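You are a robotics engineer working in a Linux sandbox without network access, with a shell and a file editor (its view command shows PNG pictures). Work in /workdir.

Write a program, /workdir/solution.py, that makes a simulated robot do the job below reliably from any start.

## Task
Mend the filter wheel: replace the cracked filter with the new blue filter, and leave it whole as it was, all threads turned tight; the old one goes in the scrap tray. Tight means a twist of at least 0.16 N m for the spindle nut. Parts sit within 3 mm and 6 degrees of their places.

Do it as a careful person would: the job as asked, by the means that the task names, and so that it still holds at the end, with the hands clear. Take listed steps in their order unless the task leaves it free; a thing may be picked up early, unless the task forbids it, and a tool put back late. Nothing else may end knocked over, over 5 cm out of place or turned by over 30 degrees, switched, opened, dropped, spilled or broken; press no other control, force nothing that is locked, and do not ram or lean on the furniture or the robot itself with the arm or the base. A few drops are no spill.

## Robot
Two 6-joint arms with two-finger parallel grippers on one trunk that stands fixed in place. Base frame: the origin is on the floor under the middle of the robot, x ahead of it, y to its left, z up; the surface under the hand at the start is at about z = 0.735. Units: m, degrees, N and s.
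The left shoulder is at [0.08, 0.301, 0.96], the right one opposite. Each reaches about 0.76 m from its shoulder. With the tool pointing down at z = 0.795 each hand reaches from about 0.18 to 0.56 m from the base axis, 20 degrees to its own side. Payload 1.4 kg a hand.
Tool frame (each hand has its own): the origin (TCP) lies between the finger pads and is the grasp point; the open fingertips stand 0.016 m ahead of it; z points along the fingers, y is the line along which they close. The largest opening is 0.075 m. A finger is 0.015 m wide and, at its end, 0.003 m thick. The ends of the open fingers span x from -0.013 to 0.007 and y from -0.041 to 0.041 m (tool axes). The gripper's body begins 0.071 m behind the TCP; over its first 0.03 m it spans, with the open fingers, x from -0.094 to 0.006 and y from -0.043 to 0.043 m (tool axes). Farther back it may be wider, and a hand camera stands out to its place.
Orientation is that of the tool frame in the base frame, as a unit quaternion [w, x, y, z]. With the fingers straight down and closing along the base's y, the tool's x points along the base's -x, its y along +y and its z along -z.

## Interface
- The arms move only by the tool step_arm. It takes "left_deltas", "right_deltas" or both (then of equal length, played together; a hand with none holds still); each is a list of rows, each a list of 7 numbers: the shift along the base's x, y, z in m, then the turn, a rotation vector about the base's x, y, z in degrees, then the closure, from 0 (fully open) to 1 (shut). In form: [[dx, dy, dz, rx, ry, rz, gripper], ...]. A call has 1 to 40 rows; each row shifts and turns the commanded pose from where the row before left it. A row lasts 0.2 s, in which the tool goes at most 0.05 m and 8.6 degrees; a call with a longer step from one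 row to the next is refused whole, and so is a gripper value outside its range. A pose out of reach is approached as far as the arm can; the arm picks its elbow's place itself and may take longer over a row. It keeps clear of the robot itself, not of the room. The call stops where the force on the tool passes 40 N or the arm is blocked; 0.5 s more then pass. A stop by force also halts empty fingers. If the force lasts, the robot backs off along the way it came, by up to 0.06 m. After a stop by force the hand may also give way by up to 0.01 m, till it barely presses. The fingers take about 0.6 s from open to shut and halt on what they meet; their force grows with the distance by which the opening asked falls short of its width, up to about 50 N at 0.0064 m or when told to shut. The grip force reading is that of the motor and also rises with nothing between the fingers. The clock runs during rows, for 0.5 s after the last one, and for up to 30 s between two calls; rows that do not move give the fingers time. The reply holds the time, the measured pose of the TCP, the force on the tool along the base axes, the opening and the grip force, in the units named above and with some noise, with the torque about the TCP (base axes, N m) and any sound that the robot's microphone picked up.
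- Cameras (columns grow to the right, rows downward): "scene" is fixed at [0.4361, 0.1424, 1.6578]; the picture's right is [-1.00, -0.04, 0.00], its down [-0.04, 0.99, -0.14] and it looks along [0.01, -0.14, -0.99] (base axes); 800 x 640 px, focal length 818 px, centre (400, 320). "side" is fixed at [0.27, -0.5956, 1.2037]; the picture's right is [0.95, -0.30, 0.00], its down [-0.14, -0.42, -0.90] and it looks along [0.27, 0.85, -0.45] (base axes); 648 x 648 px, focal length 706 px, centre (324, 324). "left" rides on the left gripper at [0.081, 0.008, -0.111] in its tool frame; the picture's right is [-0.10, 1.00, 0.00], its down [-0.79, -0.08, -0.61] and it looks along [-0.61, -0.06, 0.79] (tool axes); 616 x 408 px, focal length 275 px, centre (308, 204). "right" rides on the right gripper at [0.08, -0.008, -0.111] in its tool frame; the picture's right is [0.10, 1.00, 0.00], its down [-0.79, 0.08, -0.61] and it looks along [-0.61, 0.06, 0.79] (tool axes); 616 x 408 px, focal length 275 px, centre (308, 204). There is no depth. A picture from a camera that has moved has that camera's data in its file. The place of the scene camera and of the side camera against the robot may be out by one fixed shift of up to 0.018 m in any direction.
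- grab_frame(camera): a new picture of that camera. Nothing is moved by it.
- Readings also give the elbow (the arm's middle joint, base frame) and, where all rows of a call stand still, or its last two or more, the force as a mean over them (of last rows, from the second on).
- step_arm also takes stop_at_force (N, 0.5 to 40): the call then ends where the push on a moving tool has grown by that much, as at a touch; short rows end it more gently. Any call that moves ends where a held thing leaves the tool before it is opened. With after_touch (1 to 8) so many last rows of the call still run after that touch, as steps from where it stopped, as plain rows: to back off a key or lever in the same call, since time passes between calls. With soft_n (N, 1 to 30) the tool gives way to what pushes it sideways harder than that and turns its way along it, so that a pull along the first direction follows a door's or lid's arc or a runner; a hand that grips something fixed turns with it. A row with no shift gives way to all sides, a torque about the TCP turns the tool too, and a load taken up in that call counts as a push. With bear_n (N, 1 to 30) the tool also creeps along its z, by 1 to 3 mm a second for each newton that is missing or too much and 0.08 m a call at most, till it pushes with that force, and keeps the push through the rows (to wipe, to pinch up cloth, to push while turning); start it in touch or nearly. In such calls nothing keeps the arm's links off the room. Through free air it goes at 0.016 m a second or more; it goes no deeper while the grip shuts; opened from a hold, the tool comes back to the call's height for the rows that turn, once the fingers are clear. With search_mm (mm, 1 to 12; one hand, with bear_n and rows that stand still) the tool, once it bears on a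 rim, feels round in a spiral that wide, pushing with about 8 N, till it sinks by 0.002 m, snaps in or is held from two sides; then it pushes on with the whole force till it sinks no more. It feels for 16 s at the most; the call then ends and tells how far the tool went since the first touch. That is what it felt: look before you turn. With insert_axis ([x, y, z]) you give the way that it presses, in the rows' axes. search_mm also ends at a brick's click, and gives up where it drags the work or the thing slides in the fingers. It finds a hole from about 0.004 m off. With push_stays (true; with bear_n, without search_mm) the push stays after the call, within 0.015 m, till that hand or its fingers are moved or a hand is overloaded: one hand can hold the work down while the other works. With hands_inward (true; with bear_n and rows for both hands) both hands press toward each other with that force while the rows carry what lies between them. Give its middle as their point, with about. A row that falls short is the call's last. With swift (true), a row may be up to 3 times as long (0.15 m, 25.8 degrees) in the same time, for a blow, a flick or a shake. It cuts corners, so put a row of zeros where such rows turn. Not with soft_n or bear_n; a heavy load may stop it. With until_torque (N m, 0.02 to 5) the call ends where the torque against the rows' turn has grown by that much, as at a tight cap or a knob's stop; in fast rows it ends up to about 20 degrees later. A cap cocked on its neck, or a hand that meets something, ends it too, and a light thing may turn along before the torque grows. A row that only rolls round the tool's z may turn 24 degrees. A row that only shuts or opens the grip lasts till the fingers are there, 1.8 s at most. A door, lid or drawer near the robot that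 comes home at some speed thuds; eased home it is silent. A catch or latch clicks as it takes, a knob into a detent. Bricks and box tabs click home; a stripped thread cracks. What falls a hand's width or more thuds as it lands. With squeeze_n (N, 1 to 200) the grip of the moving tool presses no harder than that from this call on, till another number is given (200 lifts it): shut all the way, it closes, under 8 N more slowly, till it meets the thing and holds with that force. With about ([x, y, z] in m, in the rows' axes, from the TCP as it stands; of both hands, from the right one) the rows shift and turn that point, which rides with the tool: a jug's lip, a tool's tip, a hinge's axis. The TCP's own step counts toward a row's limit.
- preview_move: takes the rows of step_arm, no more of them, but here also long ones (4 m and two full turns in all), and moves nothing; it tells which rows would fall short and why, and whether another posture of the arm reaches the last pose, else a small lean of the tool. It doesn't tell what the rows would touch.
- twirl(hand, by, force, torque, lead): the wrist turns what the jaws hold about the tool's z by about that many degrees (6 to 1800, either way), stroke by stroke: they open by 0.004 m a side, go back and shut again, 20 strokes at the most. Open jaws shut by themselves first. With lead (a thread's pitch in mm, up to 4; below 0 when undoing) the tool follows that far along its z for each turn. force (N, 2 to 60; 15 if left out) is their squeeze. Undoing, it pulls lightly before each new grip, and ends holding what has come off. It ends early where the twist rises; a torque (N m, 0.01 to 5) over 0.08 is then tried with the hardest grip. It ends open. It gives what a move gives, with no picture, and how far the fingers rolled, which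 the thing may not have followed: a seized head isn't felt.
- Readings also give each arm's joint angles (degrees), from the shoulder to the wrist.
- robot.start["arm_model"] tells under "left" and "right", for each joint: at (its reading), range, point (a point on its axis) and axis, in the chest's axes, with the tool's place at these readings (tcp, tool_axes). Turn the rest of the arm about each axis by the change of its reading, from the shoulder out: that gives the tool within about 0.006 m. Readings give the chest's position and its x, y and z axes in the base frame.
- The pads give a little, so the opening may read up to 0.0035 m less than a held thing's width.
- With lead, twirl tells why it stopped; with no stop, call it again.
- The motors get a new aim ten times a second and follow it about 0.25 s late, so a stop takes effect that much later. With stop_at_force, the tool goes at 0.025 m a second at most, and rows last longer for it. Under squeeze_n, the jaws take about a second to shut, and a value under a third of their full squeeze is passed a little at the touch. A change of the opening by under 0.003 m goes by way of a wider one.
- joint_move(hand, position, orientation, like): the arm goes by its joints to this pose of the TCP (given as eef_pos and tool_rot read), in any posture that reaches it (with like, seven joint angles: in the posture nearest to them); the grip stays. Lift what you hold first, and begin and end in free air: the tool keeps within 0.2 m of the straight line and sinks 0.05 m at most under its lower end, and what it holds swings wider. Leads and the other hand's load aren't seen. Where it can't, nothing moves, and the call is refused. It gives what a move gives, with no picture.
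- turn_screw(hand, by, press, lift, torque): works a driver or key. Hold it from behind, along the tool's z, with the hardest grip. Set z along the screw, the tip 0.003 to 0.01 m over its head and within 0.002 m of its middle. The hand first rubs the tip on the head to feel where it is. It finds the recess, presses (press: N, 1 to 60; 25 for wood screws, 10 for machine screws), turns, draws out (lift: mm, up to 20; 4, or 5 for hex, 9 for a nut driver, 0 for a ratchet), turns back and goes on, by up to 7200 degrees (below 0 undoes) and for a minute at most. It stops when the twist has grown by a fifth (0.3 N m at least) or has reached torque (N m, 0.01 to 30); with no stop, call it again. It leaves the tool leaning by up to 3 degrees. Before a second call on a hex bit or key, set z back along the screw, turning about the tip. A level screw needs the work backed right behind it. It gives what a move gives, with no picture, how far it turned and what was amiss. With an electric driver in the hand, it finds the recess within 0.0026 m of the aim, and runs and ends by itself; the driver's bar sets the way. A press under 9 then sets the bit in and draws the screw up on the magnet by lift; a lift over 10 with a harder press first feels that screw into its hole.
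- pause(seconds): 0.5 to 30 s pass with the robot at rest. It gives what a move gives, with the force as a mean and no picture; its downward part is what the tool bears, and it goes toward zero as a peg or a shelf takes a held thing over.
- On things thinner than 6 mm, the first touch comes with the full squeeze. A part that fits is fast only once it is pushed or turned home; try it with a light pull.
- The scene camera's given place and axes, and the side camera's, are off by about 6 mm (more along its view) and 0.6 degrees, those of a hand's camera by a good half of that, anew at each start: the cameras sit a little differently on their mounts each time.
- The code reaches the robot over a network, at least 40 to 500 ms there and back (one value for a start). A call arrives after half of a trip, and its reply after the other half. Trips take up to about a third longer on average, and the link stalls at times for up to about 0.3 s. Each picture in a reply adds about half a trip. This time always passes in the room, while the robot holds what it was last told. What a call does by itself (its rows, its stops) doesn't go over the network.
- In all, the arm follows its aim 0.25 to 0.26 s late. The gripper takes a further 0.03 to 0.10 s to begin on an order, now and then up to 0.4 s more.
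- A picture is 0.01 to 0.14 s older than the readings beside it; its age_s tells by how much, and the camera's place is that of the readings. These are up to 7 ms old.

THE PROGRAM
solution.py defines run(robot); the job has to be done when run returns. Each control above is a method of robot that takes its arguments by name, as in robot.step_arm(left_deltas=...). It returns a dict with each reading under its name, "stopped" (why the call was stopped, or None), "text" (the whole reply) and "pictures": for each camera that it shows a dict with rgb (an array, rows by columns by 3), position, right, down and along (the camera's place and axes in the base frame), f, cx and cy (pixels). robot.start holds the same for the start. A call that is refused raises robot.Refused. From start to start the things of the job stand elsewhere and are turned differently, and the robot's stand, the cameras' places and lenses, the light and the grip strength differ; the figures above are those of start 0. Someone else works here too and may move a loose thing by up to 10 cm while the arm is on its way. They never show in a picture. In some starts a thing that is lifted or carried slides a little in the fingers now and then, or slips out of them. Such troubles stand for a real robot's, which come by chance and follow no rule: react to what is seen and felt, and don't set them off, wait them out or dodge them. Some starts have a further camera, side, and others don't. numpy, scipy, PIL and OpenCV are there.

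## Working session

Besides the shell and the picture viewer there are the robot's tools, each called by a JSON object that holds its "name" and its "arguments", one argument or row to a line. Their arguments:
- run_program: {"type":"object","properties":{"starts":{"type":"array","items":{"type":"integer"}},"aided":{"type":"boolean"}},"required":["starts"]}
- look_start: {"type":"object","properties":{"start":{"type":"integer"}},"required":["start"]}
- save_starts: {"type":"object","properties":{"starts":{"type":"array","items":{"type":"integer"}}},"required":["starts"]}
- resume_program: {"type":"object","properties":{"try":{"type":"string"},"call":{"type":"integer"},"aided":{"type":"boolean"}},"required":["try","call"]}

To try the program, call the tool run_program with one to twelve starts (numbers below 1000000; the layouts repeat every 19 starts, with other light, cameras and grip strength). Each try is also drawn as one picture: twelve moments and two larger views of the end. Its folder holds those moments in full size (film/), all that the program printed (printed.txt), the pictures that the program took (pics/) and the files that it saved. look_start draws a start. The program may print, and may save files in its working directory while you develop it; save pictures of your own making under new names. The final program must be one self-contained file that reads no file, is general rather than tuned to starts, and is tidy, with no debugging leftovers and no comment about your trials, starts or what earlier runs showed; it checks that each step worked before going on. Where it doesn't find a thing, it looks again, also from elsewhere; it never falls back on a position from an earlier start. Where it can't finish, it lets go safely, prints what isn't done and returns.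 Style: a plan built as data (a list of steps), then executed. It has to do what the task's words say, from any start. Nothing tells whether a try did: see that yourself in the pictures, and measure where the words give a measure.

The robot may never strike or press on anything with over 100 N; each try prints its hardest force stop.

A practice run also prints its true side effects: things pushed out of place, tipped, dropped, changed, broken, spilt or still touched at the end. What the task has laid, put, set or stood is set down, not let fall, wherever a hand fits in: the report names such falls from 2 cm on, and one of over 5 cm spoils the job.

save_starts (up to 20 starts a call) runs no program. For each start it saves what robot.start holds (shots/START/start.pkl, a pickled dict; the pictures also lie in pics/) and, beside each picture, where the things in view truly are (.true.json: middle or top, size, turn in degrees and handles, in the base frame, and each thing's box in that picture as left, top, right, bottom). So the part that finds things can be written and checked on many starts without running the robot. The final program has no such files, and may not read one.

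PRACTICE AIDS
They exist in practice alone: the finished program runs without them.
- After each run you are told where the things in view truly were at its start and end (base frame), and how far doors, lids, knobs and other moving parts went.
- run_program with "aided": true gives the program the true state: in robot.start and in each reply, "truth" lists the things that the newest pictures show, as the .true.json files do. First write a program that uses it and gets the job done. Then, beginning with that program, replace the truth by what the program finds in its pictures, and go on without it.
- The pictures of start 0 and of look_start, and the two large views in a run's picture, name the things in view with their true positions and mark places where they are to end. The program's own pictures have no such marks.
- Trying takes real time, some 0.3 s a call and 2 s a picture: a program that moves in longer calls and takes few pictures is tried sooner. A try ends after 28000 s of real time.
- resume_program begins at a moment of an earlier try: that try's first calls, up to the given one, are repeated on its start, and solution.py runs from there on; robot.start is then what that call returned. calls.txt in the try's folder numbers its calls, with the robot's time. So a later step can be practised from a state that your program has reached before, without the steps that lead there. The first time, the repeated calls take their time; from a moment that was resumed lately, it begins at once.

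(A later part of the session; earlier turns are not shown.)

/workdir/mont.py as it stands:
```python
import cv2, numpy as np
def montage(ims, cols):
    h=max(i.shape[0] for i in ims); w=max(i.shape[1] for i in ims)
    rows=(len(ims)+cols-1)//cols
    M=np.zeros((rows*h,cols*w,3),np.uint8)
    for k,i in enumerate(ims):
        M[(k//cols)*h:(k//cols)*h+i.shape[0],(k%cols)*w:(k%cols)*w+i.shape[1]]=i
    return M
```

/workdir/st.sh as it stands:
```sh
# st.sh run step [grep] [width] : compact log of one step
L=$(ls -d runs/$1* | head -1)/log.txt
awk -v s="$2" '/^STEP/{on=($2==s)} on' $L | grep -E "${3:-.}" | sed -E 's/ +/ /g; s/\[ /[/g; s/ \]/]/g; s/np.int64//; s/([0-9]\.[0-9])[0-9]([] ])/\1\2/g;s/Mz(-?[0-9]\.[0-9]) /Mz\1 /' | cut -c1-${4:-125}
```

View /workdir/v/a.png

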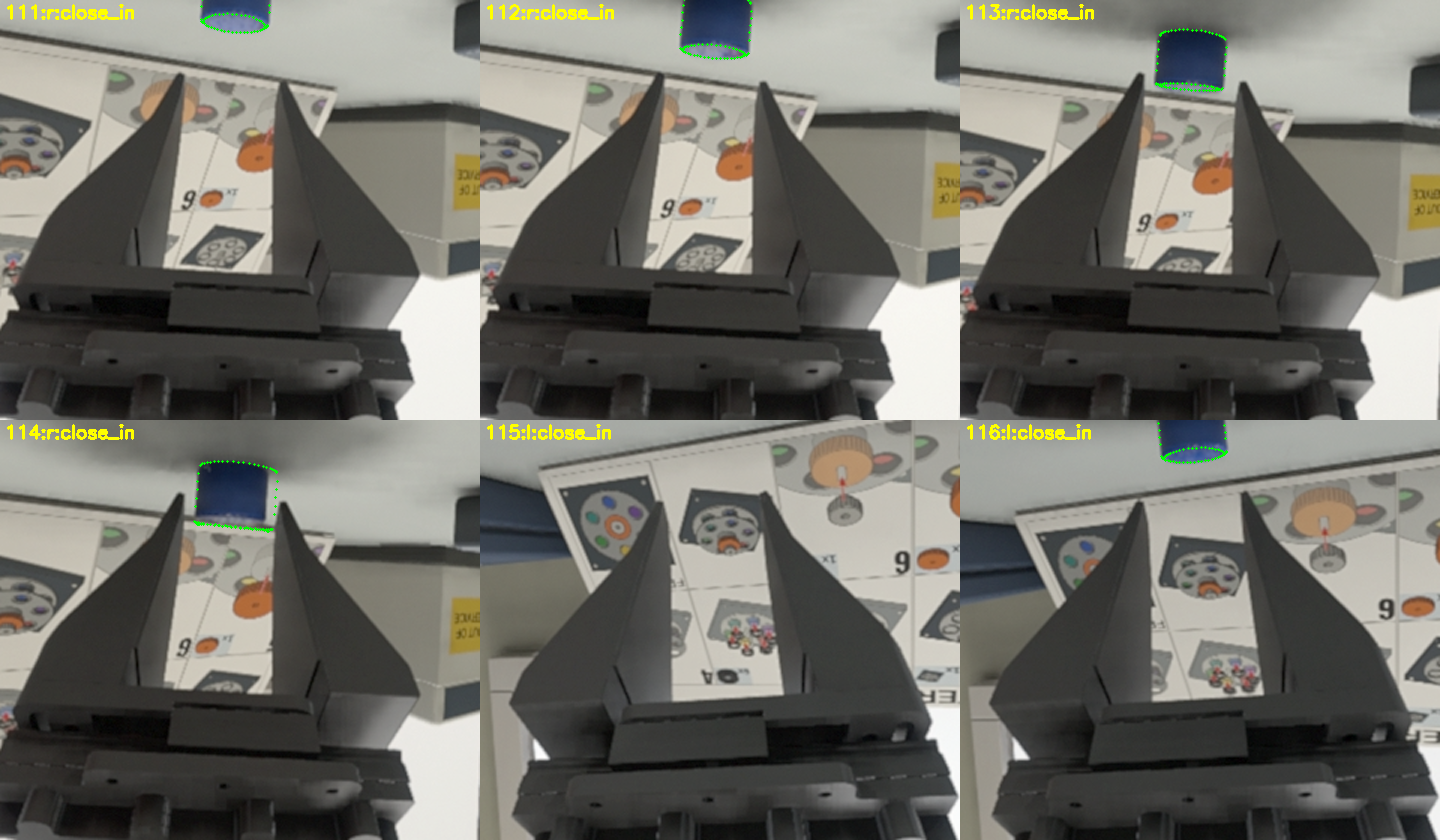

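```bash
cd /workdir; ls runs/033_start62 runs/033_start62/film; cat off.py; cat show.py
```

```text
runs/033_start62:
calls.txt
film
film.png
log.txt
pics
printed.txt
shots.pkl
solution.py
state_0.pkl
state_1.pkl
state_2.pkl
state_3.pkl
state_4.pkl
state_5.pkl
state_6.pkl
state_7.pkl

runs/033_start62/film:
00_0s.png
01_27s.png
02_66s.png
03_102s.png
04_148s.png
05_212s.png
06_293s.png
07_405s.png
08_559s.png
09_657s.png
10_765s.png
11_899s.png
from lib import *
exec(open('src/dev.py').read().replace("open('log.txt','w')","open('/dev/null','w')"))
from builtins import print as _print
class R: start=None
def state(run,n): return load_state(f'runs/{run}/state_{n}.pkl',R())
def why(arm,tool,part,obstacles,headroom):
    slack=min(arm.slack(tool),arm.slack(raised(tool,headroom))+3)
    if slack<0: return ' reach'
    if carry(tool,[WRIST,LENS])[:,0].min()<0.185: return '  back'
    points=carry(tool,np.vstack([hand_points(g*MM) for g in (part.grip.opening,part.grip.width)]))
    known,unknown=(gaps(points,d) for d in obstacles)
    c=[5-slack,-0.5-known.min(initial=1)/MM,1-(points[:,2].min()-TABLE)/MM]
    if max(c)>0: return f" {'skt'[int(np.argmax(c))]}{max(c):4.1f}"
    return f"{awkwardness(arm,tool,part,obstacles,headroom):6.1f}"
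def table(job,name,place,side='left',leans=LEANS,head=HOVER):
    part=job.scene.things[name];arm=job.arms[side];ob=job.scene.obstacles(part)
    print(name,place[:3,3],side);print('   '+''.join(f"{y:6d}" for y in YAWS))
    for l in leans: print(f"{l:3d}"+''.join(why(arm,grasp(part,place,y,l),part,ob,head) for y in YAWS))
def things(job):
    for n,t in job.scene.things.items():
        if t.at: print(n,np.round(t.place[:3,3],3).tolist(),t.lost,f"{tilt_of(t.place):.1f}")
import sys,pickle,glob,cv2,numpy as np
from mont import *
# usage: show.py run idx,idx,.. x0 y0 x1 y1 zoom cols
run=sorted(glob.glob('runs/*'))[-1] if sys.argv[1]=='last' else sorted(glob.glob('runs/'+sys.argv[1]+'*'))[0]
S=pickle.load(open(run+'/shots.pkl','rb'))
if len(sys.argv)==2: print(' '.join(f"{i}:{s['tag']}" for i,s in enumerate(S)));sys.exit()
idx=[int(i) for i in sys.argv[2].split(',')]
x0,y0,x1,y1,z,cols=map(float,sys.argv[3:9]) if len(sys.argv)>3 else (158,0,458,280,2,3)
ims=[]
for k in idx:
    s=S[k];i=s['rgb'] if isinstance(s['rgb'],np.ndarray) else cv2.imdecode(np.frombuffer(s['rgb'],np.uint8),1)
    i=i[int(y0):int(y1),int(x0):int(x1),::-1];i=(255*(i/255.)**0.75).astype(np.uint8)
    i=cv2.resize(i,None,fx=z,fy=z,interpolation=cv2.INTER_CUBIC)
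    for col,P in zip([(0,255,0),(0,255,255),(255,0,255)],s.get('marks',[])):
        for u in P: cv2.circle(i,tuple(np.round((u-[x0,y0]+.5)*z-.5).astype(int).tolist()),1,col,-1)
    cv2.putText(i,f"{k}:{s['tag']}",(4,18),0,.6,(0,255,255),2);ims.append(i)
cv2.imwrite('v/a.png',montage(ims,int(cols)))
```

```bash
cd /workdir; python3 show.py 033_start62 | grep -n "s:" ; python3 show.py 033_start62 109 0 0 800 640 1.3 1
```

```text
1:0:s:pictures 1:l:study_module 2:l:study_module 3:l:study_module 4:s:pictures 5:l:close_in 6:l:close_in 7:l:close_in 8:l:close_in 9:l:close_in 10:l:close_in 11:l:strokes 12:l:strokes 13:l:strokes 14:l:strokes 15:l:strokes 16:l:strokes 17:l:strokes 18:l:strokes 19:l:strokes 20:l:strokes 21:l:strokes 22:l:strokes 23:l:strokes 24:l:strokes 25:l:strokes 26:l:strokes 27:l:strokes 28:l:strokes 29:l:strokes 30:l:strokes 31:l:strokes 32:l:strokes 33:l:strokes 34:l:strokes 35:l:strokes 36:l:strokes 37:l:strokes 38:l:strokes 39:l:strokes 40:l:strokes 41:l:strokes 42:l:strokes 43:l:strokes 44:l:strokes 45:l:strokes 46:l:strokes 47:l:strokes 48:l:strokes 49:l:set_down 50:l:transfer 51:l:close_in 52:l:close_in 53:l:close_in 54:l:close_in 55:l:close_in 56:l:take_hold 57:l:set_down 58:l:transfer 59:l:close_in 60:l:close_in 61:l:close_in 62:l:close_in 63:l:close_in 64:l:take_hold 65:l:set_down 66:l:transfer 67:l:close_in 68:l:close_in 69:l:close_in 70:l:close_in 71:l:close_in 72:l:take_hold 73:l:set_down 74:l:transfer 75:l:close_in 76:l:close_in 77:l:close_in 78:l:close_in 79:l:close_in 80:l:take_hold 81:l:set_down 82:l:transfer 83:r:study_module 84:r:study_module 85:r:study_module 86:r:close_in 87:r:close_in 88:r:close_in 89:r:close_in 90:r:close_in 91:r:close_in 92:r:close_in 93:r:close_in 94:r:close_in 95:r:close_in 96:r:close_in 97:r:take_hold 98:r:set_down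 99:r:set_down 100:r:transfer 101:l:close_in 102:l:close_in 103:l:close_in 104:l:close_in 105:l:close_in 106:l:close_in 107:l:take_hold 108:l:set_down 109:s:pictures 110:r:close_in 111:r:close_in 112:r:close_in 113:r:close_in 114:r:close_in 115:l:close_in 116:l:close_in 117:r:close_in 118:r:close_in 119:r:close_in 120:r:close_in 121:r:close_in 122:l:close_in 123:l:close_in 124:l:close_in 125:l:close_in 126:l:close_in 127:r:close_in 128:r:close_in 129:r:close_in 130:r:close_in 131:r:close_in
```

View /workdir/v/a.png

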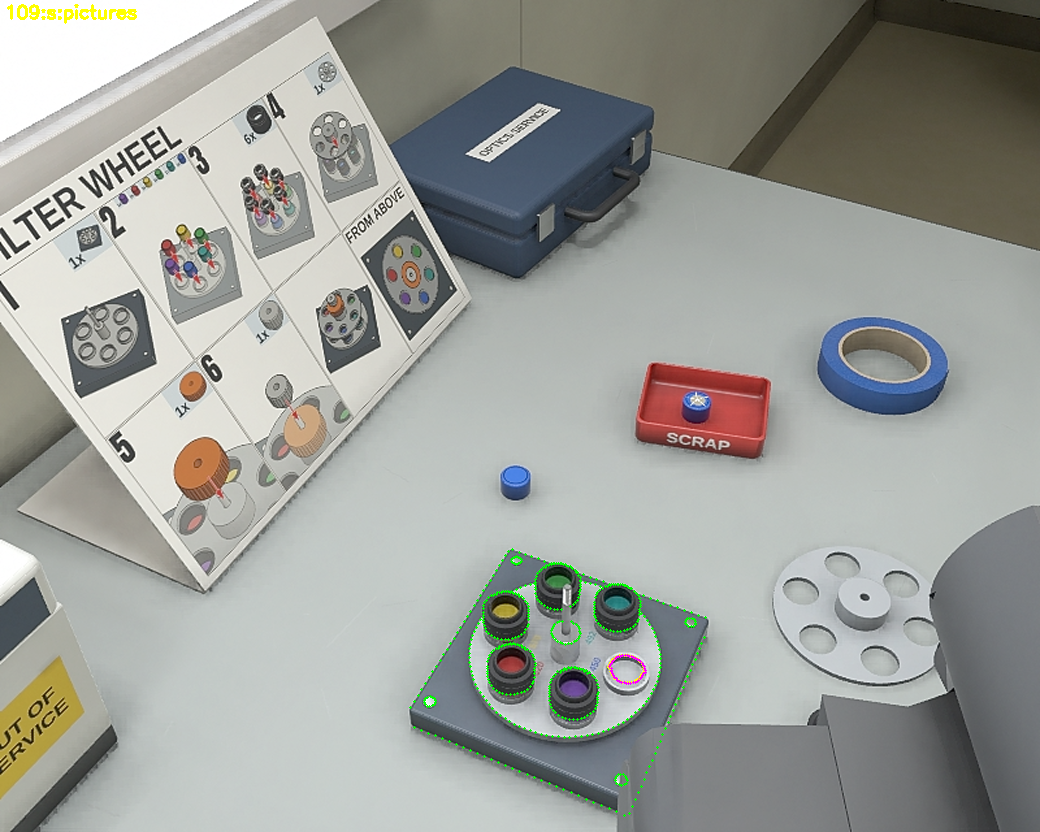

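```bash
cd /workdir; sh st.sh 033_start24 0 . 170 | tail -16;  sh st.sh 033_start24 1 . 170 | head -70
```

```text
 5 t9 l jaws n1 cmd[0. 0. 0.] got[0. -0.1 0.] at[-246.3 241.1 245.6] y-0 l0 F[-0.2 0.7 0.4] Mz0.0 w29.9
 7 t10 l jaws n1 cmd[0. 0. 0.] got[0.1 -0.2 0.] at[-246.2 240.9 245.6] y-0 l0 F[0.2 0.3 0.6] Mz0.0 w74.9
 9 t14 l travel n13 cmd[194.5 -227.1 -67.3] got[195.3 -225.2 -68.7] at[-50.9 15.7 176.9] y-15 l12 F[-7.6 2.4 -1.6] Mz-0.0 w74.9
 10 look#1 left study_module
 module share0.9 n363 tries2 d[7.9 -8.8 -11.1] turn[2.6 4.3 -5.2]
 11 t16 l travel n5 cmd[22.4 -44.9 -3.4] got[24.7 -45.3 -3.3] at[-50.4 -18.4 178.4] y20 l12 F[-6.2 3.1 -1.4] Mz0.0 w74.9
 12 look#2 left study_module
 module share0.9 n373 tries1 d[1.1 -1.3 3.2] turn[-0.2 0.2 -0.1]
 13 t18 l travel n10 cmd[21.9 54.9 2.8] got[17.5 58.3 3.6] at[-34.6 40.4 178.5] y-49 l12 F[5.2 -0.6 1.4] Mz0.0 w74.9
 14 look#3 left study_module
 module share0.9 n331 tries1 d[1.5 3.2 0.6] turn[-0.0 -0.0 0.1]
 15 t22 l travel n13 cmd[-210.7 198.2 69.3] got[-210.8 204.4 67.5] at[-246.6 241.6 245.5] y-0 l0 F[5. 1.7 2.] Mz-0.0 w74.9
 16 look#4 scene pictures
 near share0.9 n218 d[-0.3 0.0 1.0] turn[0.1 0.1 0.0]
 scrap tray share0.7 n88 tries2 at[0.5 -0.1 0.7]
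 new filter share0.7 n63 tries2 at[0.7 0.1 0.7]
STEP 1 unscrew spindle nut call 16 real 17s
 17 t23 l jaws n1 cmd[0. 0. 0.] got[-0.6 -0.2 -0.3] at[-247.2 241.4 245.2] y-0 l0 F[1.3 0.7 0.8] Mz0.0 w39.8
 18 t27 l travel n15 cmd[245.7 -234.2 -84.3] got[244.7 -239.8 -82.8] at[-2.4 1.6 162.3] y-60 l21 F[6.3 -0.3 0.9] Mz0.0 w39.8
 19 look#5 left close_in
 near NONE
 module share0.9 n214 tries2 d[-22.5 2.5 -17.8] turn[0.5 3.3 -0.1]
 fit locate_seated share0.1 n10 d[0.6 0.2 0.5] turn[-0.2 0.2 0.]
 20 look#6 left close_in
 near NONE
 module share0.9 n224 tries2 d[-16.4 1.1 -11.6] turn[0.3 2.6 -0.1]
 fit locate_seated share0.1 n18 d[-0.7 -0.2 -3.0] turn[0.2 -0.6 -0.0]
PRINT unscrew spindle nut: the spindle nut is not where it was
 21 t31 l travel n15 cmd[-244.3 234.6 86.6] got[-241.4 238.3 85.0] at[-243.9 240.0 247.3] y-1 l1 F[-1.4 0.4 -2.8] Mz-0.0 w39.8
 22 look#7 scene pictures
 near share0.9 n218 d[-0.1 0.0 0.3] turn[0.0 0.0 0.0]
 fit locate_seated share0.7 n73 d[-0.5 0.4 -5.7] turn[-0.5 -0.9 -0.]
 fit locate_seated share0.7 n73 d[-0.2 0.4 -3.0] turn[-0.5 -0.6 -0.]
 fit locate_seated share0.7 n73 d[-0.8 0.5 -8.5] turn[-0.6 -1.1 -0.]
 fit locate_seated share0.7 n73 d[-1.1 0.6 -10.5] turn[-0.6 -1.3 -0.]
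 23 t32 l jaws n1 cmd[0. 0. 0.] got[-0.3 0.4 -0.0] at[-244.2 240.4 247.3] y-1 l1 F[-0.9 0.5 -0.6] Mz0.0 w39.8
 24 t36 l travel n15 cmd[242.7 -233.4 -85.8] got[240.8 -236.6 -79.7] at[-3.4 3.8 167.6] y-59 l22 F[0.5 0.8 1.2] Mz0.0 w39.8
 25 look#8 left close_in
 near NONE
 module share0.9 n224 tries2 d[-11.0 0.1 -8.5] turn[0.1 1.6 -0.1]
 near share0.8 n40 d[-0.0 1.2 0.6] turn[-0.5 0.2 0.1]
 fit locate_seated share0.8 n82 d[0.0 0.3 0.3] turn[0.1 0.1 0.]
 26 t38 l close_in n5 cmd[-5.0 -1.9 -34.2] got[-3.6 -2.9 -36.4] at[-0.6 1.4 139.4] y-60 l22 F[-6.6 1.9 -0.1] Mz0.0 w39.8
 27 look#9 left close_in
 near NONE
 module share0.9 n267 tries2 d[10.7 -3.0 7.1] turn[-0.6 -1.5 0.0]
 near NONE
 fit locate_seated share0.2 n23 d[-1.8 -0.6 -2.8] turn[0.8 -1.4 -0.0]
 28 look#10 left close_in
 near NONE
 module share0.9 n268 tries2 d[10.7 -3.0 7.1] turn[-0.6 -1.5 0.0]
 near NONE
 fit locate_seated share0.1 n18 d[-1.7 -0.6 -2.7] turn[0.9 -1.4 -0.0]
PRINT unscrew spindle nut: the spindle nut is not where it was
 29 t39 l jaws n1 cmd[0. 0. 0.] got[-0.1 -0.1 -0.3] at[-0.7 1.2 139.1] y-60 l23 F[-4. 0.1 -1.1] Mz0.0 w47.7
 30 t41 l recover n5 cmd[0.6 -0.2 20.8] got[1.4 0.1 20.2] at[0.7 1.3 159.4] y-60 l22 F[0.2 -0.4 -1.4] Mz0.0 w47.7
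 31 t44 l travel n15 cmd[-232.8 243.5 102.6] got[-247.2 239.4 85.9] at[-246.4 240.7 245.3] y-0 l0 F[1.8 1.7 0.5] Mz0.0 w47.7
 32 look#11 scene pictures
 near share0.9 n218 d[-0.0 0.0 0.1] turn[0.0 0.0 -0.]
 fit locate_seated share0.7 n74 d[-0.5 0.5 -5.8] turn[-0.6 -0.9 0.]
 fit locate_seated share0.7 n73 d[-0.2 0.4 -3.1] turn[-0.5 -0.7 -0.]
 fit locate_seated share0.7 n74 d[-0.8 0.5 -8.6] turn[-0.6 -1.1 -0.]
 fit locate_seated share0.7 n74 d[-1.1 0.6 -10.6] turn[-0.6 -1.3 -0.]
 33 t46 l jaws n1 cmd[0. 0. 0.] got[-0.9 -0.8 0.4] at[-247.3 239.9 245.8] y-0 l0 F[-0.4 -0.2 -0.5] Mz-0.0 w39.8
 34 t49 l travel n15 cmd[231.7 -241.3 -97.1] got[246.0 -236.2 -80.4] at[-1.3 3.6 165.3] y-60 l21 F[3.3 -0.5 0.8] Mz0.0 w39.8
 35 look#12 left close_in
 near share0.8 n40 d[-7.1 0.5 -5.7] turn[-0.1 0.3 0.2]
 fit locate_seated share0.8 n81 d[0.6 0.2 -0.2] turn[0.1 0.6 -0.]
 36 t51 l close_in n4 cmd[-5.9 -0.4 -29.3] got[-5.5 -1.9 -31.7] at[-1.8 0.9 138.3] y-60 l23 F[3.2 -0.6 -0.9] Mz-0.0 w39.8
 37 look#13 left close_in
 near NONE
 module share0.9 n273 tries3 d[16.7 -4.9 12.0] turn[-0.7 -2.1 -0.1]
 fit locate_seated share0.2 n22 d[0.6 0.3 1.9] turn[-0.5 -0.1 -0.]
 38 look#14 left close_in
 near NONE
 module share0.9 n275 tries3 d[16.7 -4.8 11.9] turn[-0.7 -2.1 -0.1]
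 fit locate_seated share0.2 n23 d[0.5 0.3 1.8] turn[-0.8 -0.0 -0.]
PRINT unscrew spindle nut: the spindle nut is not where it was
 39 t52 l jaws n1 cmd[0. 0. 0.] got[1.1 -0.4 2.3] at[-0.6 0.5 140.7] y-60 l23 F[-3.3 1.1 -0.5] Mz0.0 w47.7
 40 t54 l recover n4 cmd[0.6 -0.2 19.1] got[-0.7 -1.4 17.7] at[-1.3 -0.8 158.4] y-60 l23 F[1.2 0.5 -1.6] Mz-0.0 w47.7
 41 t57 l travel n15 cmd[-224.8 249.7 107.8] got[-244.3 241.2 88.7] at[-245.7 240.3 247.2] y0 l0 F[-3. -0.5 -1.8] Mz0.0 w47.7
 42 look#15 scene pictures
 near share0.9 n219 d[-0.0 0.0 0.0] turn[-0. 0. 0.]
 fit locate_seated share0.7 n72 d[-0.5 0.4 -5.8] turn[-0.5 -0.9 -0.]
 fit locate_seated share0.7 n72 d[-0.2 0.4 -3.1] turn[-0.5 -0.6 -0.]
 fit locate_seated share0.7 n72 d[-0.9 0.5 -8.6] turn[-0.6 -1.1 -0.]
```

```bash
cd /workdir; sh st.sh 033_start5 7 . 170 | grep -B32 -A22 "slipped" | grep -v " feel "
```

```text
 choose new filter [0.7 0.0]->[0.3 0.1]: (inf, None) 1.3s
 482 t595 r travel n18 cmd[-280.4 -275.7 174.6] got[-276.8 -270.7 188.7] at[-263.9 -580.1 245.4] y0 l0 F[-1.7 2.2 -2.7] Mz-0.0 w33.6
 483 t596 l jaws n1 cmd[0. 0. 0.] got[0.6 -0.0 0.1] at[-264.6 258.0 246.4] y0 l0 F[-0.3 -0.3 0.4] Mz0.0 w54.7
 484 t600 l travel n19 cmd[93.0 -401.9 -185.9] got[83.9 -413.5 -168.4] at[-180.7 -155.5 77.9] y-50 l48 F[-1. 0.9 3.1] Mz-0.0 w54.7
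 485 look#103 left close_in
 wheel cover share0.9 n308 tries1 d[-1.4 2.4 -1.6] turn[-0.2 0.0 0.2]
 486 t602 l close_in n4 cmd[1.6 0.7 -25.7] got[2.6 1.5 -23.9] at[-178. -153.9 54.] y-50 l48 F[0. -0.3 1.] Mz0.0 w54.7
 487 look#104 left close_in
 wheel cover share0.8 n314 tries1 d[0.4 1.5 0.0] turn[-0.2 0.1 0.3]
 488 t604 l close_in n2 cmd[-0.8 1.0 -13.4] got[-1.1 1.5 -12.7] at[-179.1 -152.3 41.2] y-50 l48 F[-0.7 0.2 1.7] Mz0.0 w54.7
 489 look#105 left close_in
 wheel cover share0.8 n305 tries1 d[-0.2 0.0 0.2] turn[-0.2 0.1 -0.1]
 490 t605 l close_in n3 cmd[0.0 -0.4 -11.4] got[-0.6 -1.1 -12.9] at[-179.8 -153.4 28.3] y-50 l48 F[-2.3 1.9 1.7] Mz0.0 w54.7
 491 look#106 left close_in
 wheel cover share0.8 n302 tries1 d[-1.1 -0.7 -0.0] turn[-0.3 0.1 -0.0]
 492 t606 l close_in n2 cmd[-0.4 0.0 -5.6] got[0.0 0.0 -4.3] at[-179.8 -153.4 23.9] y-50 l48 F[-0.5 1.5 3.5] Mz-0.0 w54.7
 493 look#107 left close_in
 wheel cover share0.8 n281 tries2 d[-0.5 -0.5 0.0] turn[-0.2 0.0 0.0]
 494 t608 l close_in n1 cmd[-0.8 -0.2 -0.6] got[-0.1 -0.2 -0.9] at[-179.9 -153.6 23.0] y-50 l48 F[-1.2 1.3 -2.4] Mz0.0 w54.7
 495 look#108 left close_in
 wheel cover share0.8 n289 tries1 d[0.0 -0.3 0.4] turn[-0.3 0.1 -0.2]
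 496 t610 l jaws n1 cmd[0. 0. 0.] got[-0.1 -0.8 0.4] at[-180.1 -154.5 23.4] y-50 l48 F[1.7 -0.6 0.5] Mz-0.0 w37.3
 497 look#109 left take_hold
 fit take_hold share0.7 n255 d[0.1 0.3 -0.0] turn[-0.2 0.1 -0.0]
 498 t612 l pick n5 cmd[-0.2 0.2 20.2] got[-3.2 2.2 16.0] at[-183.4 -152.2 39.5] y-50 l47 F[1.4 -0.8 -3.5] Mz0.0 w37.3
 choose new filter [0.7 0.0]->[0.7 0.0]: (inf, None) 0.8s
 choose new filter [0.6 0.0]->[0.6 0.0]: (np.float64(661.3324278495382), ('left', (-20), 51)) 0.8s
 choose new filter [0.6 0.0]->[0.6 0.0]: (np.float64(10.475666949748561), ('right', (30), 51)) 0.8s
 choose new filter [0.7 0.1]->[0.7 0.1]: (inf, None) 0.7s
 choose new filter [0.7 0.1]->[0.7 0.1]: (inf, None) 0.7s
 choose new filter [0.7 0.1]->[0.7 0.1]: (np.float64(306.28646425833654), ('left', (-20), 51)) 0.8s
 499 t619 l travel n5 cmd[-1.3 1.1 90.7] got[2.5 -2.9 92.5] at[-180.8 -155.2 132.0] y-50 l48 F[-0.9 1. 0.1] Mz0.0 w11.9 STOP stopped in row 5 (left hand): the held thing 
PRINT fit new filter: the wheel cover slipped out of the fingers
 500 t620 l jaws n1 cmd[0. 0. 0.] got[0.1 -0.1 0.1] at[-180.7 -155.3 132.1] y-50 l48 F[0.9 -0.8 -0.5] Mz-0.0 w33.6
 501 t622 l recover n6 cmd[-0.3 0.3 28.] got[-0.5 0.7 27.4] at[-181.3 -154.5 159.5] y-50 l48 F[0.8 -0.5 -1.2] Mz0.0 w33.6
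 choose new filter [0.7 0.0]->[0.4 0.1]: (inf, None) 1.0s
 choose new filter [0.7 0.0]->[0.3 -0.0]: (inf, None) 1.2s
 choose new filter [0.7 0.0]->[0.3 -0.0]: (inf, None) 1.6s
 choose new filter [0.7 0.0]->[0.3 0.0]: (inf, None) 1.4s
 choose new filter [0.7 0.0]->[0.4 0.0]: (inf, None) 1.5s
 choose new filter [0.7 0.0]->[0.3 -0.0]: (inf, None) 1.5s
 502 t634 l travel n18 cmd[-89.8 400.0 103.7] got[-84.7 412.6 87.4] at[-266.0 258.1 247.] y0 l0 F[-1.7 -1.2 -1.6] Mz0.0 w33.6
 503 look#110 scene pictures
 near share0.8 n488 d[-0.2 0.6 1.0] turn[0.3 -0.0 0.1]
 fit locate_seated share0.2 n98 d[1. 0.2 1.9] turn[0.6 -1.1 5.6]
 fit locate_seated share0.2 n56 d[0.7 0.4 -2.4] turn[-1.1 -0.3 1.0]
 fit locate_seated share0.3 n112 d[1.3 0.6 -1.2] turn[1.3 -1.7 0.0]
 fit locate_seated share0.1 n66 d[-0.5 -0.3 -2.3] turn[1.1 0.7 -2.0]
 504 t636 l jaws n1 cmd[0. 0. 0.] got[0.1 0.5 -0.0] at[-265.8 258.6 246.9] y-0 l0 F[0.3 -0.1 0.4] Mz0.0 w75.1
 505 t640 l travel n19 cmd[95.2 -393.4 -185.0] got[91.8 -410.8 -179.9] at[-174.0 -152.1 66.9] y-15 l12 F[-3.6 4.8 1.1] Mz-0.0 w75.1
 506 look#111 left examine
 507 t641 l jaws n1 cmd[0. 0. 0.] got[0. -0.3 0.1] at[-174.0 -152.4 67.0] y-15 l12 F[-2.3 1.6 -0.5] Mz0.0 w75.1
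 508 t644 l travel n9 cmd[-7.5 -13.4 0.6] got[-7.8 -10.9 0.8] at[-181.8 -163.4 67.9] y-75 l12 F[-2.9 2.6 -0.1] Mz0.0 w75.1
 509 look#112 left examine
 fit identify share0.8 n350 d[-0.7 0.0 0.7] turn[-0.2 0.3 0.9]
```

```bash
cd /workdir; sh st.sh 033_start7 3 . 150 | grep -B22 -A3 "in the way"; sh st.sh 033_start62 6 . 150 | grep -B30 -A3 "PRINT"
```

```text
 near share0.9 n75 d[-0.0 -0.6 0.0] turn[-0.0 -0.0 0.0]
 fit take_hold share0.8 n58 d[0.6 -0.4 -0.3] turn[0.0 0.3 0.]
 232 t353 l pick n11 cmd[0.1 -0.0 46.8] got[-0.0 0.5 45.5] at[-1.2 0.5 140.5] y-10 l13 F[-1. -1.4 -2.4] Mz-0.0 w42.4
 233 t356 l travel n11 cmd[-238.4 93.1 -36.9] got[-236.9 94.8 -33.4] at[-238.1 95.3 107.1] y-10 l13 F[3.7 -0.8 0.6] Mz0.0 w42.4
 234 t357 l travel n3 cmd[0.2 1.6 -42.1] got[0.3 2.9 -42.9] at[-237.8 98.2 64.1] y-10 l14 F[0.1 0.2 1.7] Mz0.0 w42.4
 235 look#53 left set_down
 belief-truth belt pulley [-0.9 0. -0.2] tilt1/0.3
 fit mind_grip share0.8 n75 d[0.0 -0.0 -0.1] turn[0. 0.0 0.]
 236 t359 l set_down n3 cmd[-0.1 -1.2 -16.3] got[-0.3 -0.5 -16.9] at[-238.2 97.6 47.2] y-10 l13 F[-1.1 -0.6 1.8] Mz0.0 w42.4
 237 t360 l feel n1 cmd[0.0 0. -2.2] got[0.0 -0.3 -2.] at[-238.1 97.3 45.2] y-10 l13 F[-0.3 0.6 1.3] Mz-0.0 w42.4
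 238 t361 l feel n1 cmd[0.0 0. -2.2] got[-0.2 0.1 -1.8] at[-238.3 97.4 43.3] y-10 l13 F[-1. 0.5 0.6] Mz-0.0 w42.4
 239 t362 l feel n1 cmd[0.0 0. -2.2] got[0.3 -0.5 -2.9] at[-238.0 96.9 40.4] y-10 l13 F[-0.3 0.8 2.5] Mz-0.0 w42.4
 240 t362 l feel n1 cmd[0.0 0. -2.2] got[-0.2 0.4 -1.6] at[-238.2 97.3 38.8] y-10 l13 F[0. 0.4 1.8] Mz0.0 w42.4
 241 t363 l feel n1 cmd[0.0 0. -2.2] got[0.6 0.2 -2.5] at[-237.6 97.6 36.2] y-10 l13 F[-0.2 0. 0.] Mz0.0 w42.4
 242 t364 l feel n1 cmd[0.0 0. -2.2] got[-0.3 -0.4 -0.9] at[-237.9 97.1 35.3] y-10 l13 F[0. 1.2 0.] Mz0.0 w42.4
 243 t365 l feel n1 cmd[0.0 0. -2.2] got[-0.1 0. -0.] at[-238.0 97.1 35.3] y-10 l13 F[-1.2 0. 1.9] Mz0.0 w42.4
 244 t366 l feel n1 cmd[-0.0 -0. 3.7] got[-0.4 0.3 2.4] at[-238.4 97.4 37.8] y-10 l13 F[0.3 -0.5 -2.1] Mz0.0 w42.4
 245 t367 l feel n1 cmd[0.0 0. -2.2] got[0.8 0.0 -0.7] at[-237.5 97.5 37.1] y-10 l13 F[0.1 0. 0.7] Mz0.0 w42.4
 246 t368 l feel n1 cmd[0.0 0. -2.2] got[-0.4 0.1 -2.1] at[-238.0 97.6 34.9] y-10 l13 F[-0.7 -0.7 1.1] Mz0.0 w42.4
 247 t369 l feel n1 cmd[0.0 0. -2.2] got[0. 0. 0.] at[-238.0 97.6 34.9] y-10 l13 F[0.1 0.1 1.1] Mz0.0 w42.4
 248 t370 l feel n1 cmd[0.0 0. -2.2] got[-0.1 0. -0.] at[-238.1 97.6 34.9] y-10 l13 F[0.2 -0.8 1.2] Mz0.0 w42.4
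 249 t371 l feel n1 cmd[-0.0 -0. 5.4] got[0.4 -0.3 5.0] at[-237.6 97.3 40.0] y-10 l13 F[-0.7 1. 0.1] Mz-0.0 w42.4
PRINT set aside belt pulley: something is in the way under the belt pulley
 250 t375 l recover n14 cmd[-0.4 -0.0 69.1] got[-0.8 -0.1 68.9] at[-238.4 97.2 109.] y-10 l14 F[-0.4 -0.4 -2.] Mz0.0 w42.4
 251 t378 l travel n13 cmd[111.6 -281.7 -43.4] got[109.4 -280.6 -44.5] at[-128.9 -183.4 64.4] y-10 l14 F[-3.5 3.5 0.3] Mz-0.0 w42.4
 252 look#54 left set_down
 choose cracked filter [0.3 -0.0]->[0.5 -0.1]: (np.float64(5.47909545224114), ('right', (-10), 22)) 2.7s
 411 t585 l travel n22 cmd[-41.5 482.2 187.4] got[-37.6 506.3 184.9] at[-287.2 263.8 246.2] y0 l0 F[-2.7 -1.8 -1.4] Mz0.0 w33.6
 412 t586 r engage n1 cmd[0.3 1.3 2.3] got[1.9 2.1 2.6] at[-286.8 -574.7 245.3] y0 l0 F[0.5 -1.6 0.8] Mz-0.0 w74.8
 413 t588 r jaws n1 cmd[0. 0. 0.] got[-0.9 0.5 -0.1] at[-287.7 -574.2 245.2] y0 l0 F[1.3 -0.7 0.5] Mz0.0 w30.2
 415 t589 r jaws n1 cmd[0. 0. 0.] got[0. -0.3 0.5] at[-287.7 -574.5 245.7] y0 l0 F[-0.3 0.5 -0.5] Mz-0.0 w74.5
 417 t595 r travel n21 cmd[175.2 471.6 -35.6] got[174.2 474. -37.] at[-113.5 -100.5 208.7] y43 l28 F[-7.2 -5.4 -3.] Mz0.0 w74.5
 418 look#83 right study_module
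 module share0.7 n352 tries3 d[-16.9 27.9 14.9] turn[3.1 -1.5 0.9]
 419 t598 r travel n6 cmd[54.9 -72.0 16.2] got[52.7 -70.6 18.6] at[-40.8 -186.5 221.6] y77 l32 F[-1.8 -0.7 -0.8] Mz-0.0 w74.5
 420 look#84 right study_module
 module share0.7 n332 tries5 d[-0.1 1.2 2.5] turn[0.5 -0.5 0.2]
 421 t602 r travel n11 cmd[-204.0 158.3 3.7] got[-197.6 155.2 5.1] at[-237.0 -30.4 226.1] y8 l36 F[-1.4 -5.3 -1.8] Mz0.0 w74.5
 422 look#85 right study_module
 module share0.6 n312 tries5 d[0.4 -1.4 0.7] turn[-0.2 0.8 -0.6]
 423 t604 r jaws n1 cmd[0. 0. 0.] got[0.5 -0.3 0.4] at[-239.3 -32.4 224.0] y8 l36 F[0.2 -0.6 0.2] Mz0.0 w34.6
 424 t606 r travel n11 cmd[-6.6 -207.2 -138.5] got[-11.1 -213.2 -139.6] at[-250.5 -245.6 84.3] y-10 l22 F[1.9 2.5 0.2] Mz0.0 w34.6
 425 look#86 right close_in
 cracked filter share0.6 n53 tries3 d[-8.0 -2.4 -3.2] turn[-0.9 -0.3 -0.1]
 426 t609 r close_in n4 cmd[-7.4 -0.0 -28.1] got[-7.9 0.8 -25.8] at[-258.5 -244.8 58.4] y-10 l22 F[0.1 0.2 1.3] Mz0.0 w34.6
 427 look#87 right close_in
 cracked filter share0.7 n63 tries3 d[2.3 -0.2 -4.3] turn[-0.2 -1.0 0.0]
 428 t610 r close_in n3 cmd[2.8 -1.7 -18.5] got[-0.3 -1.1 -4.6] at[-258.8 -246.0 53.8] y-10 l22 F[0.4 0.7 1.5] Mz-0.0 w34.6 | right hand out of reach,
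 429 look#88 right close_in
 cracked filter share0.8 n66 tries1 d[0.3 -0.6 0.2] turn[-0. -1.0 0.0]
 430 t612 r close_in n7 cmd[3.6 -1.1 -24.7] got[0. 0. 0.] at[-258.8 -246.0 53.8] y-10 l22 F[-1.3 0.1 0.9] Mz-0.0 w34.6 | right hand out of reach, appr
 431 look#89 right close_in
 cracked filter share0.8 n68 tries1 d[-0. 0.0 0.0] turn[-0.0 -0.9 0.1]
 432 t614 r close_in n8 cmd[3.8 -0.9 -31.7] got[-0.1 -0.0 -0.1] at[-258.9 -246.0 53.7] y-10 l22 F[0.4 -0.6 1.] Mz0.0 w34.6 | right hand out of reach, 
 433 look#90 right close_in
 cracked filter share0.8 n67 tries1 d[-0.0 0.0 -0.0] turn[-0.0 -0.9 0.1]
PRINT scrap cracked filter: the fingers do not get round the cracked filter
 434 t615 r jaws n1 cmd[0. 0. 0.] got[0.3 -0.1 -0.6] at[-258.5 -246.1 53.0] y-10 l22 F[-1.9 -1.6 0.8] Mz-0.0 w42.6
 435 t619 r recover n15 cmd[-1.8 -2.0 70.7] got[-0.7 1.1 69.0] at[-259.3 -244.9 122.1] y-10 l21 F[0.2 -0.5 -1.8] Mz0.0 w42.6
 choose cracked filter [0.3 -0.0]->[0.5 -0.1]: (np.float64(5.682800622745423), ('right', (30), 16)) 3.7s
```

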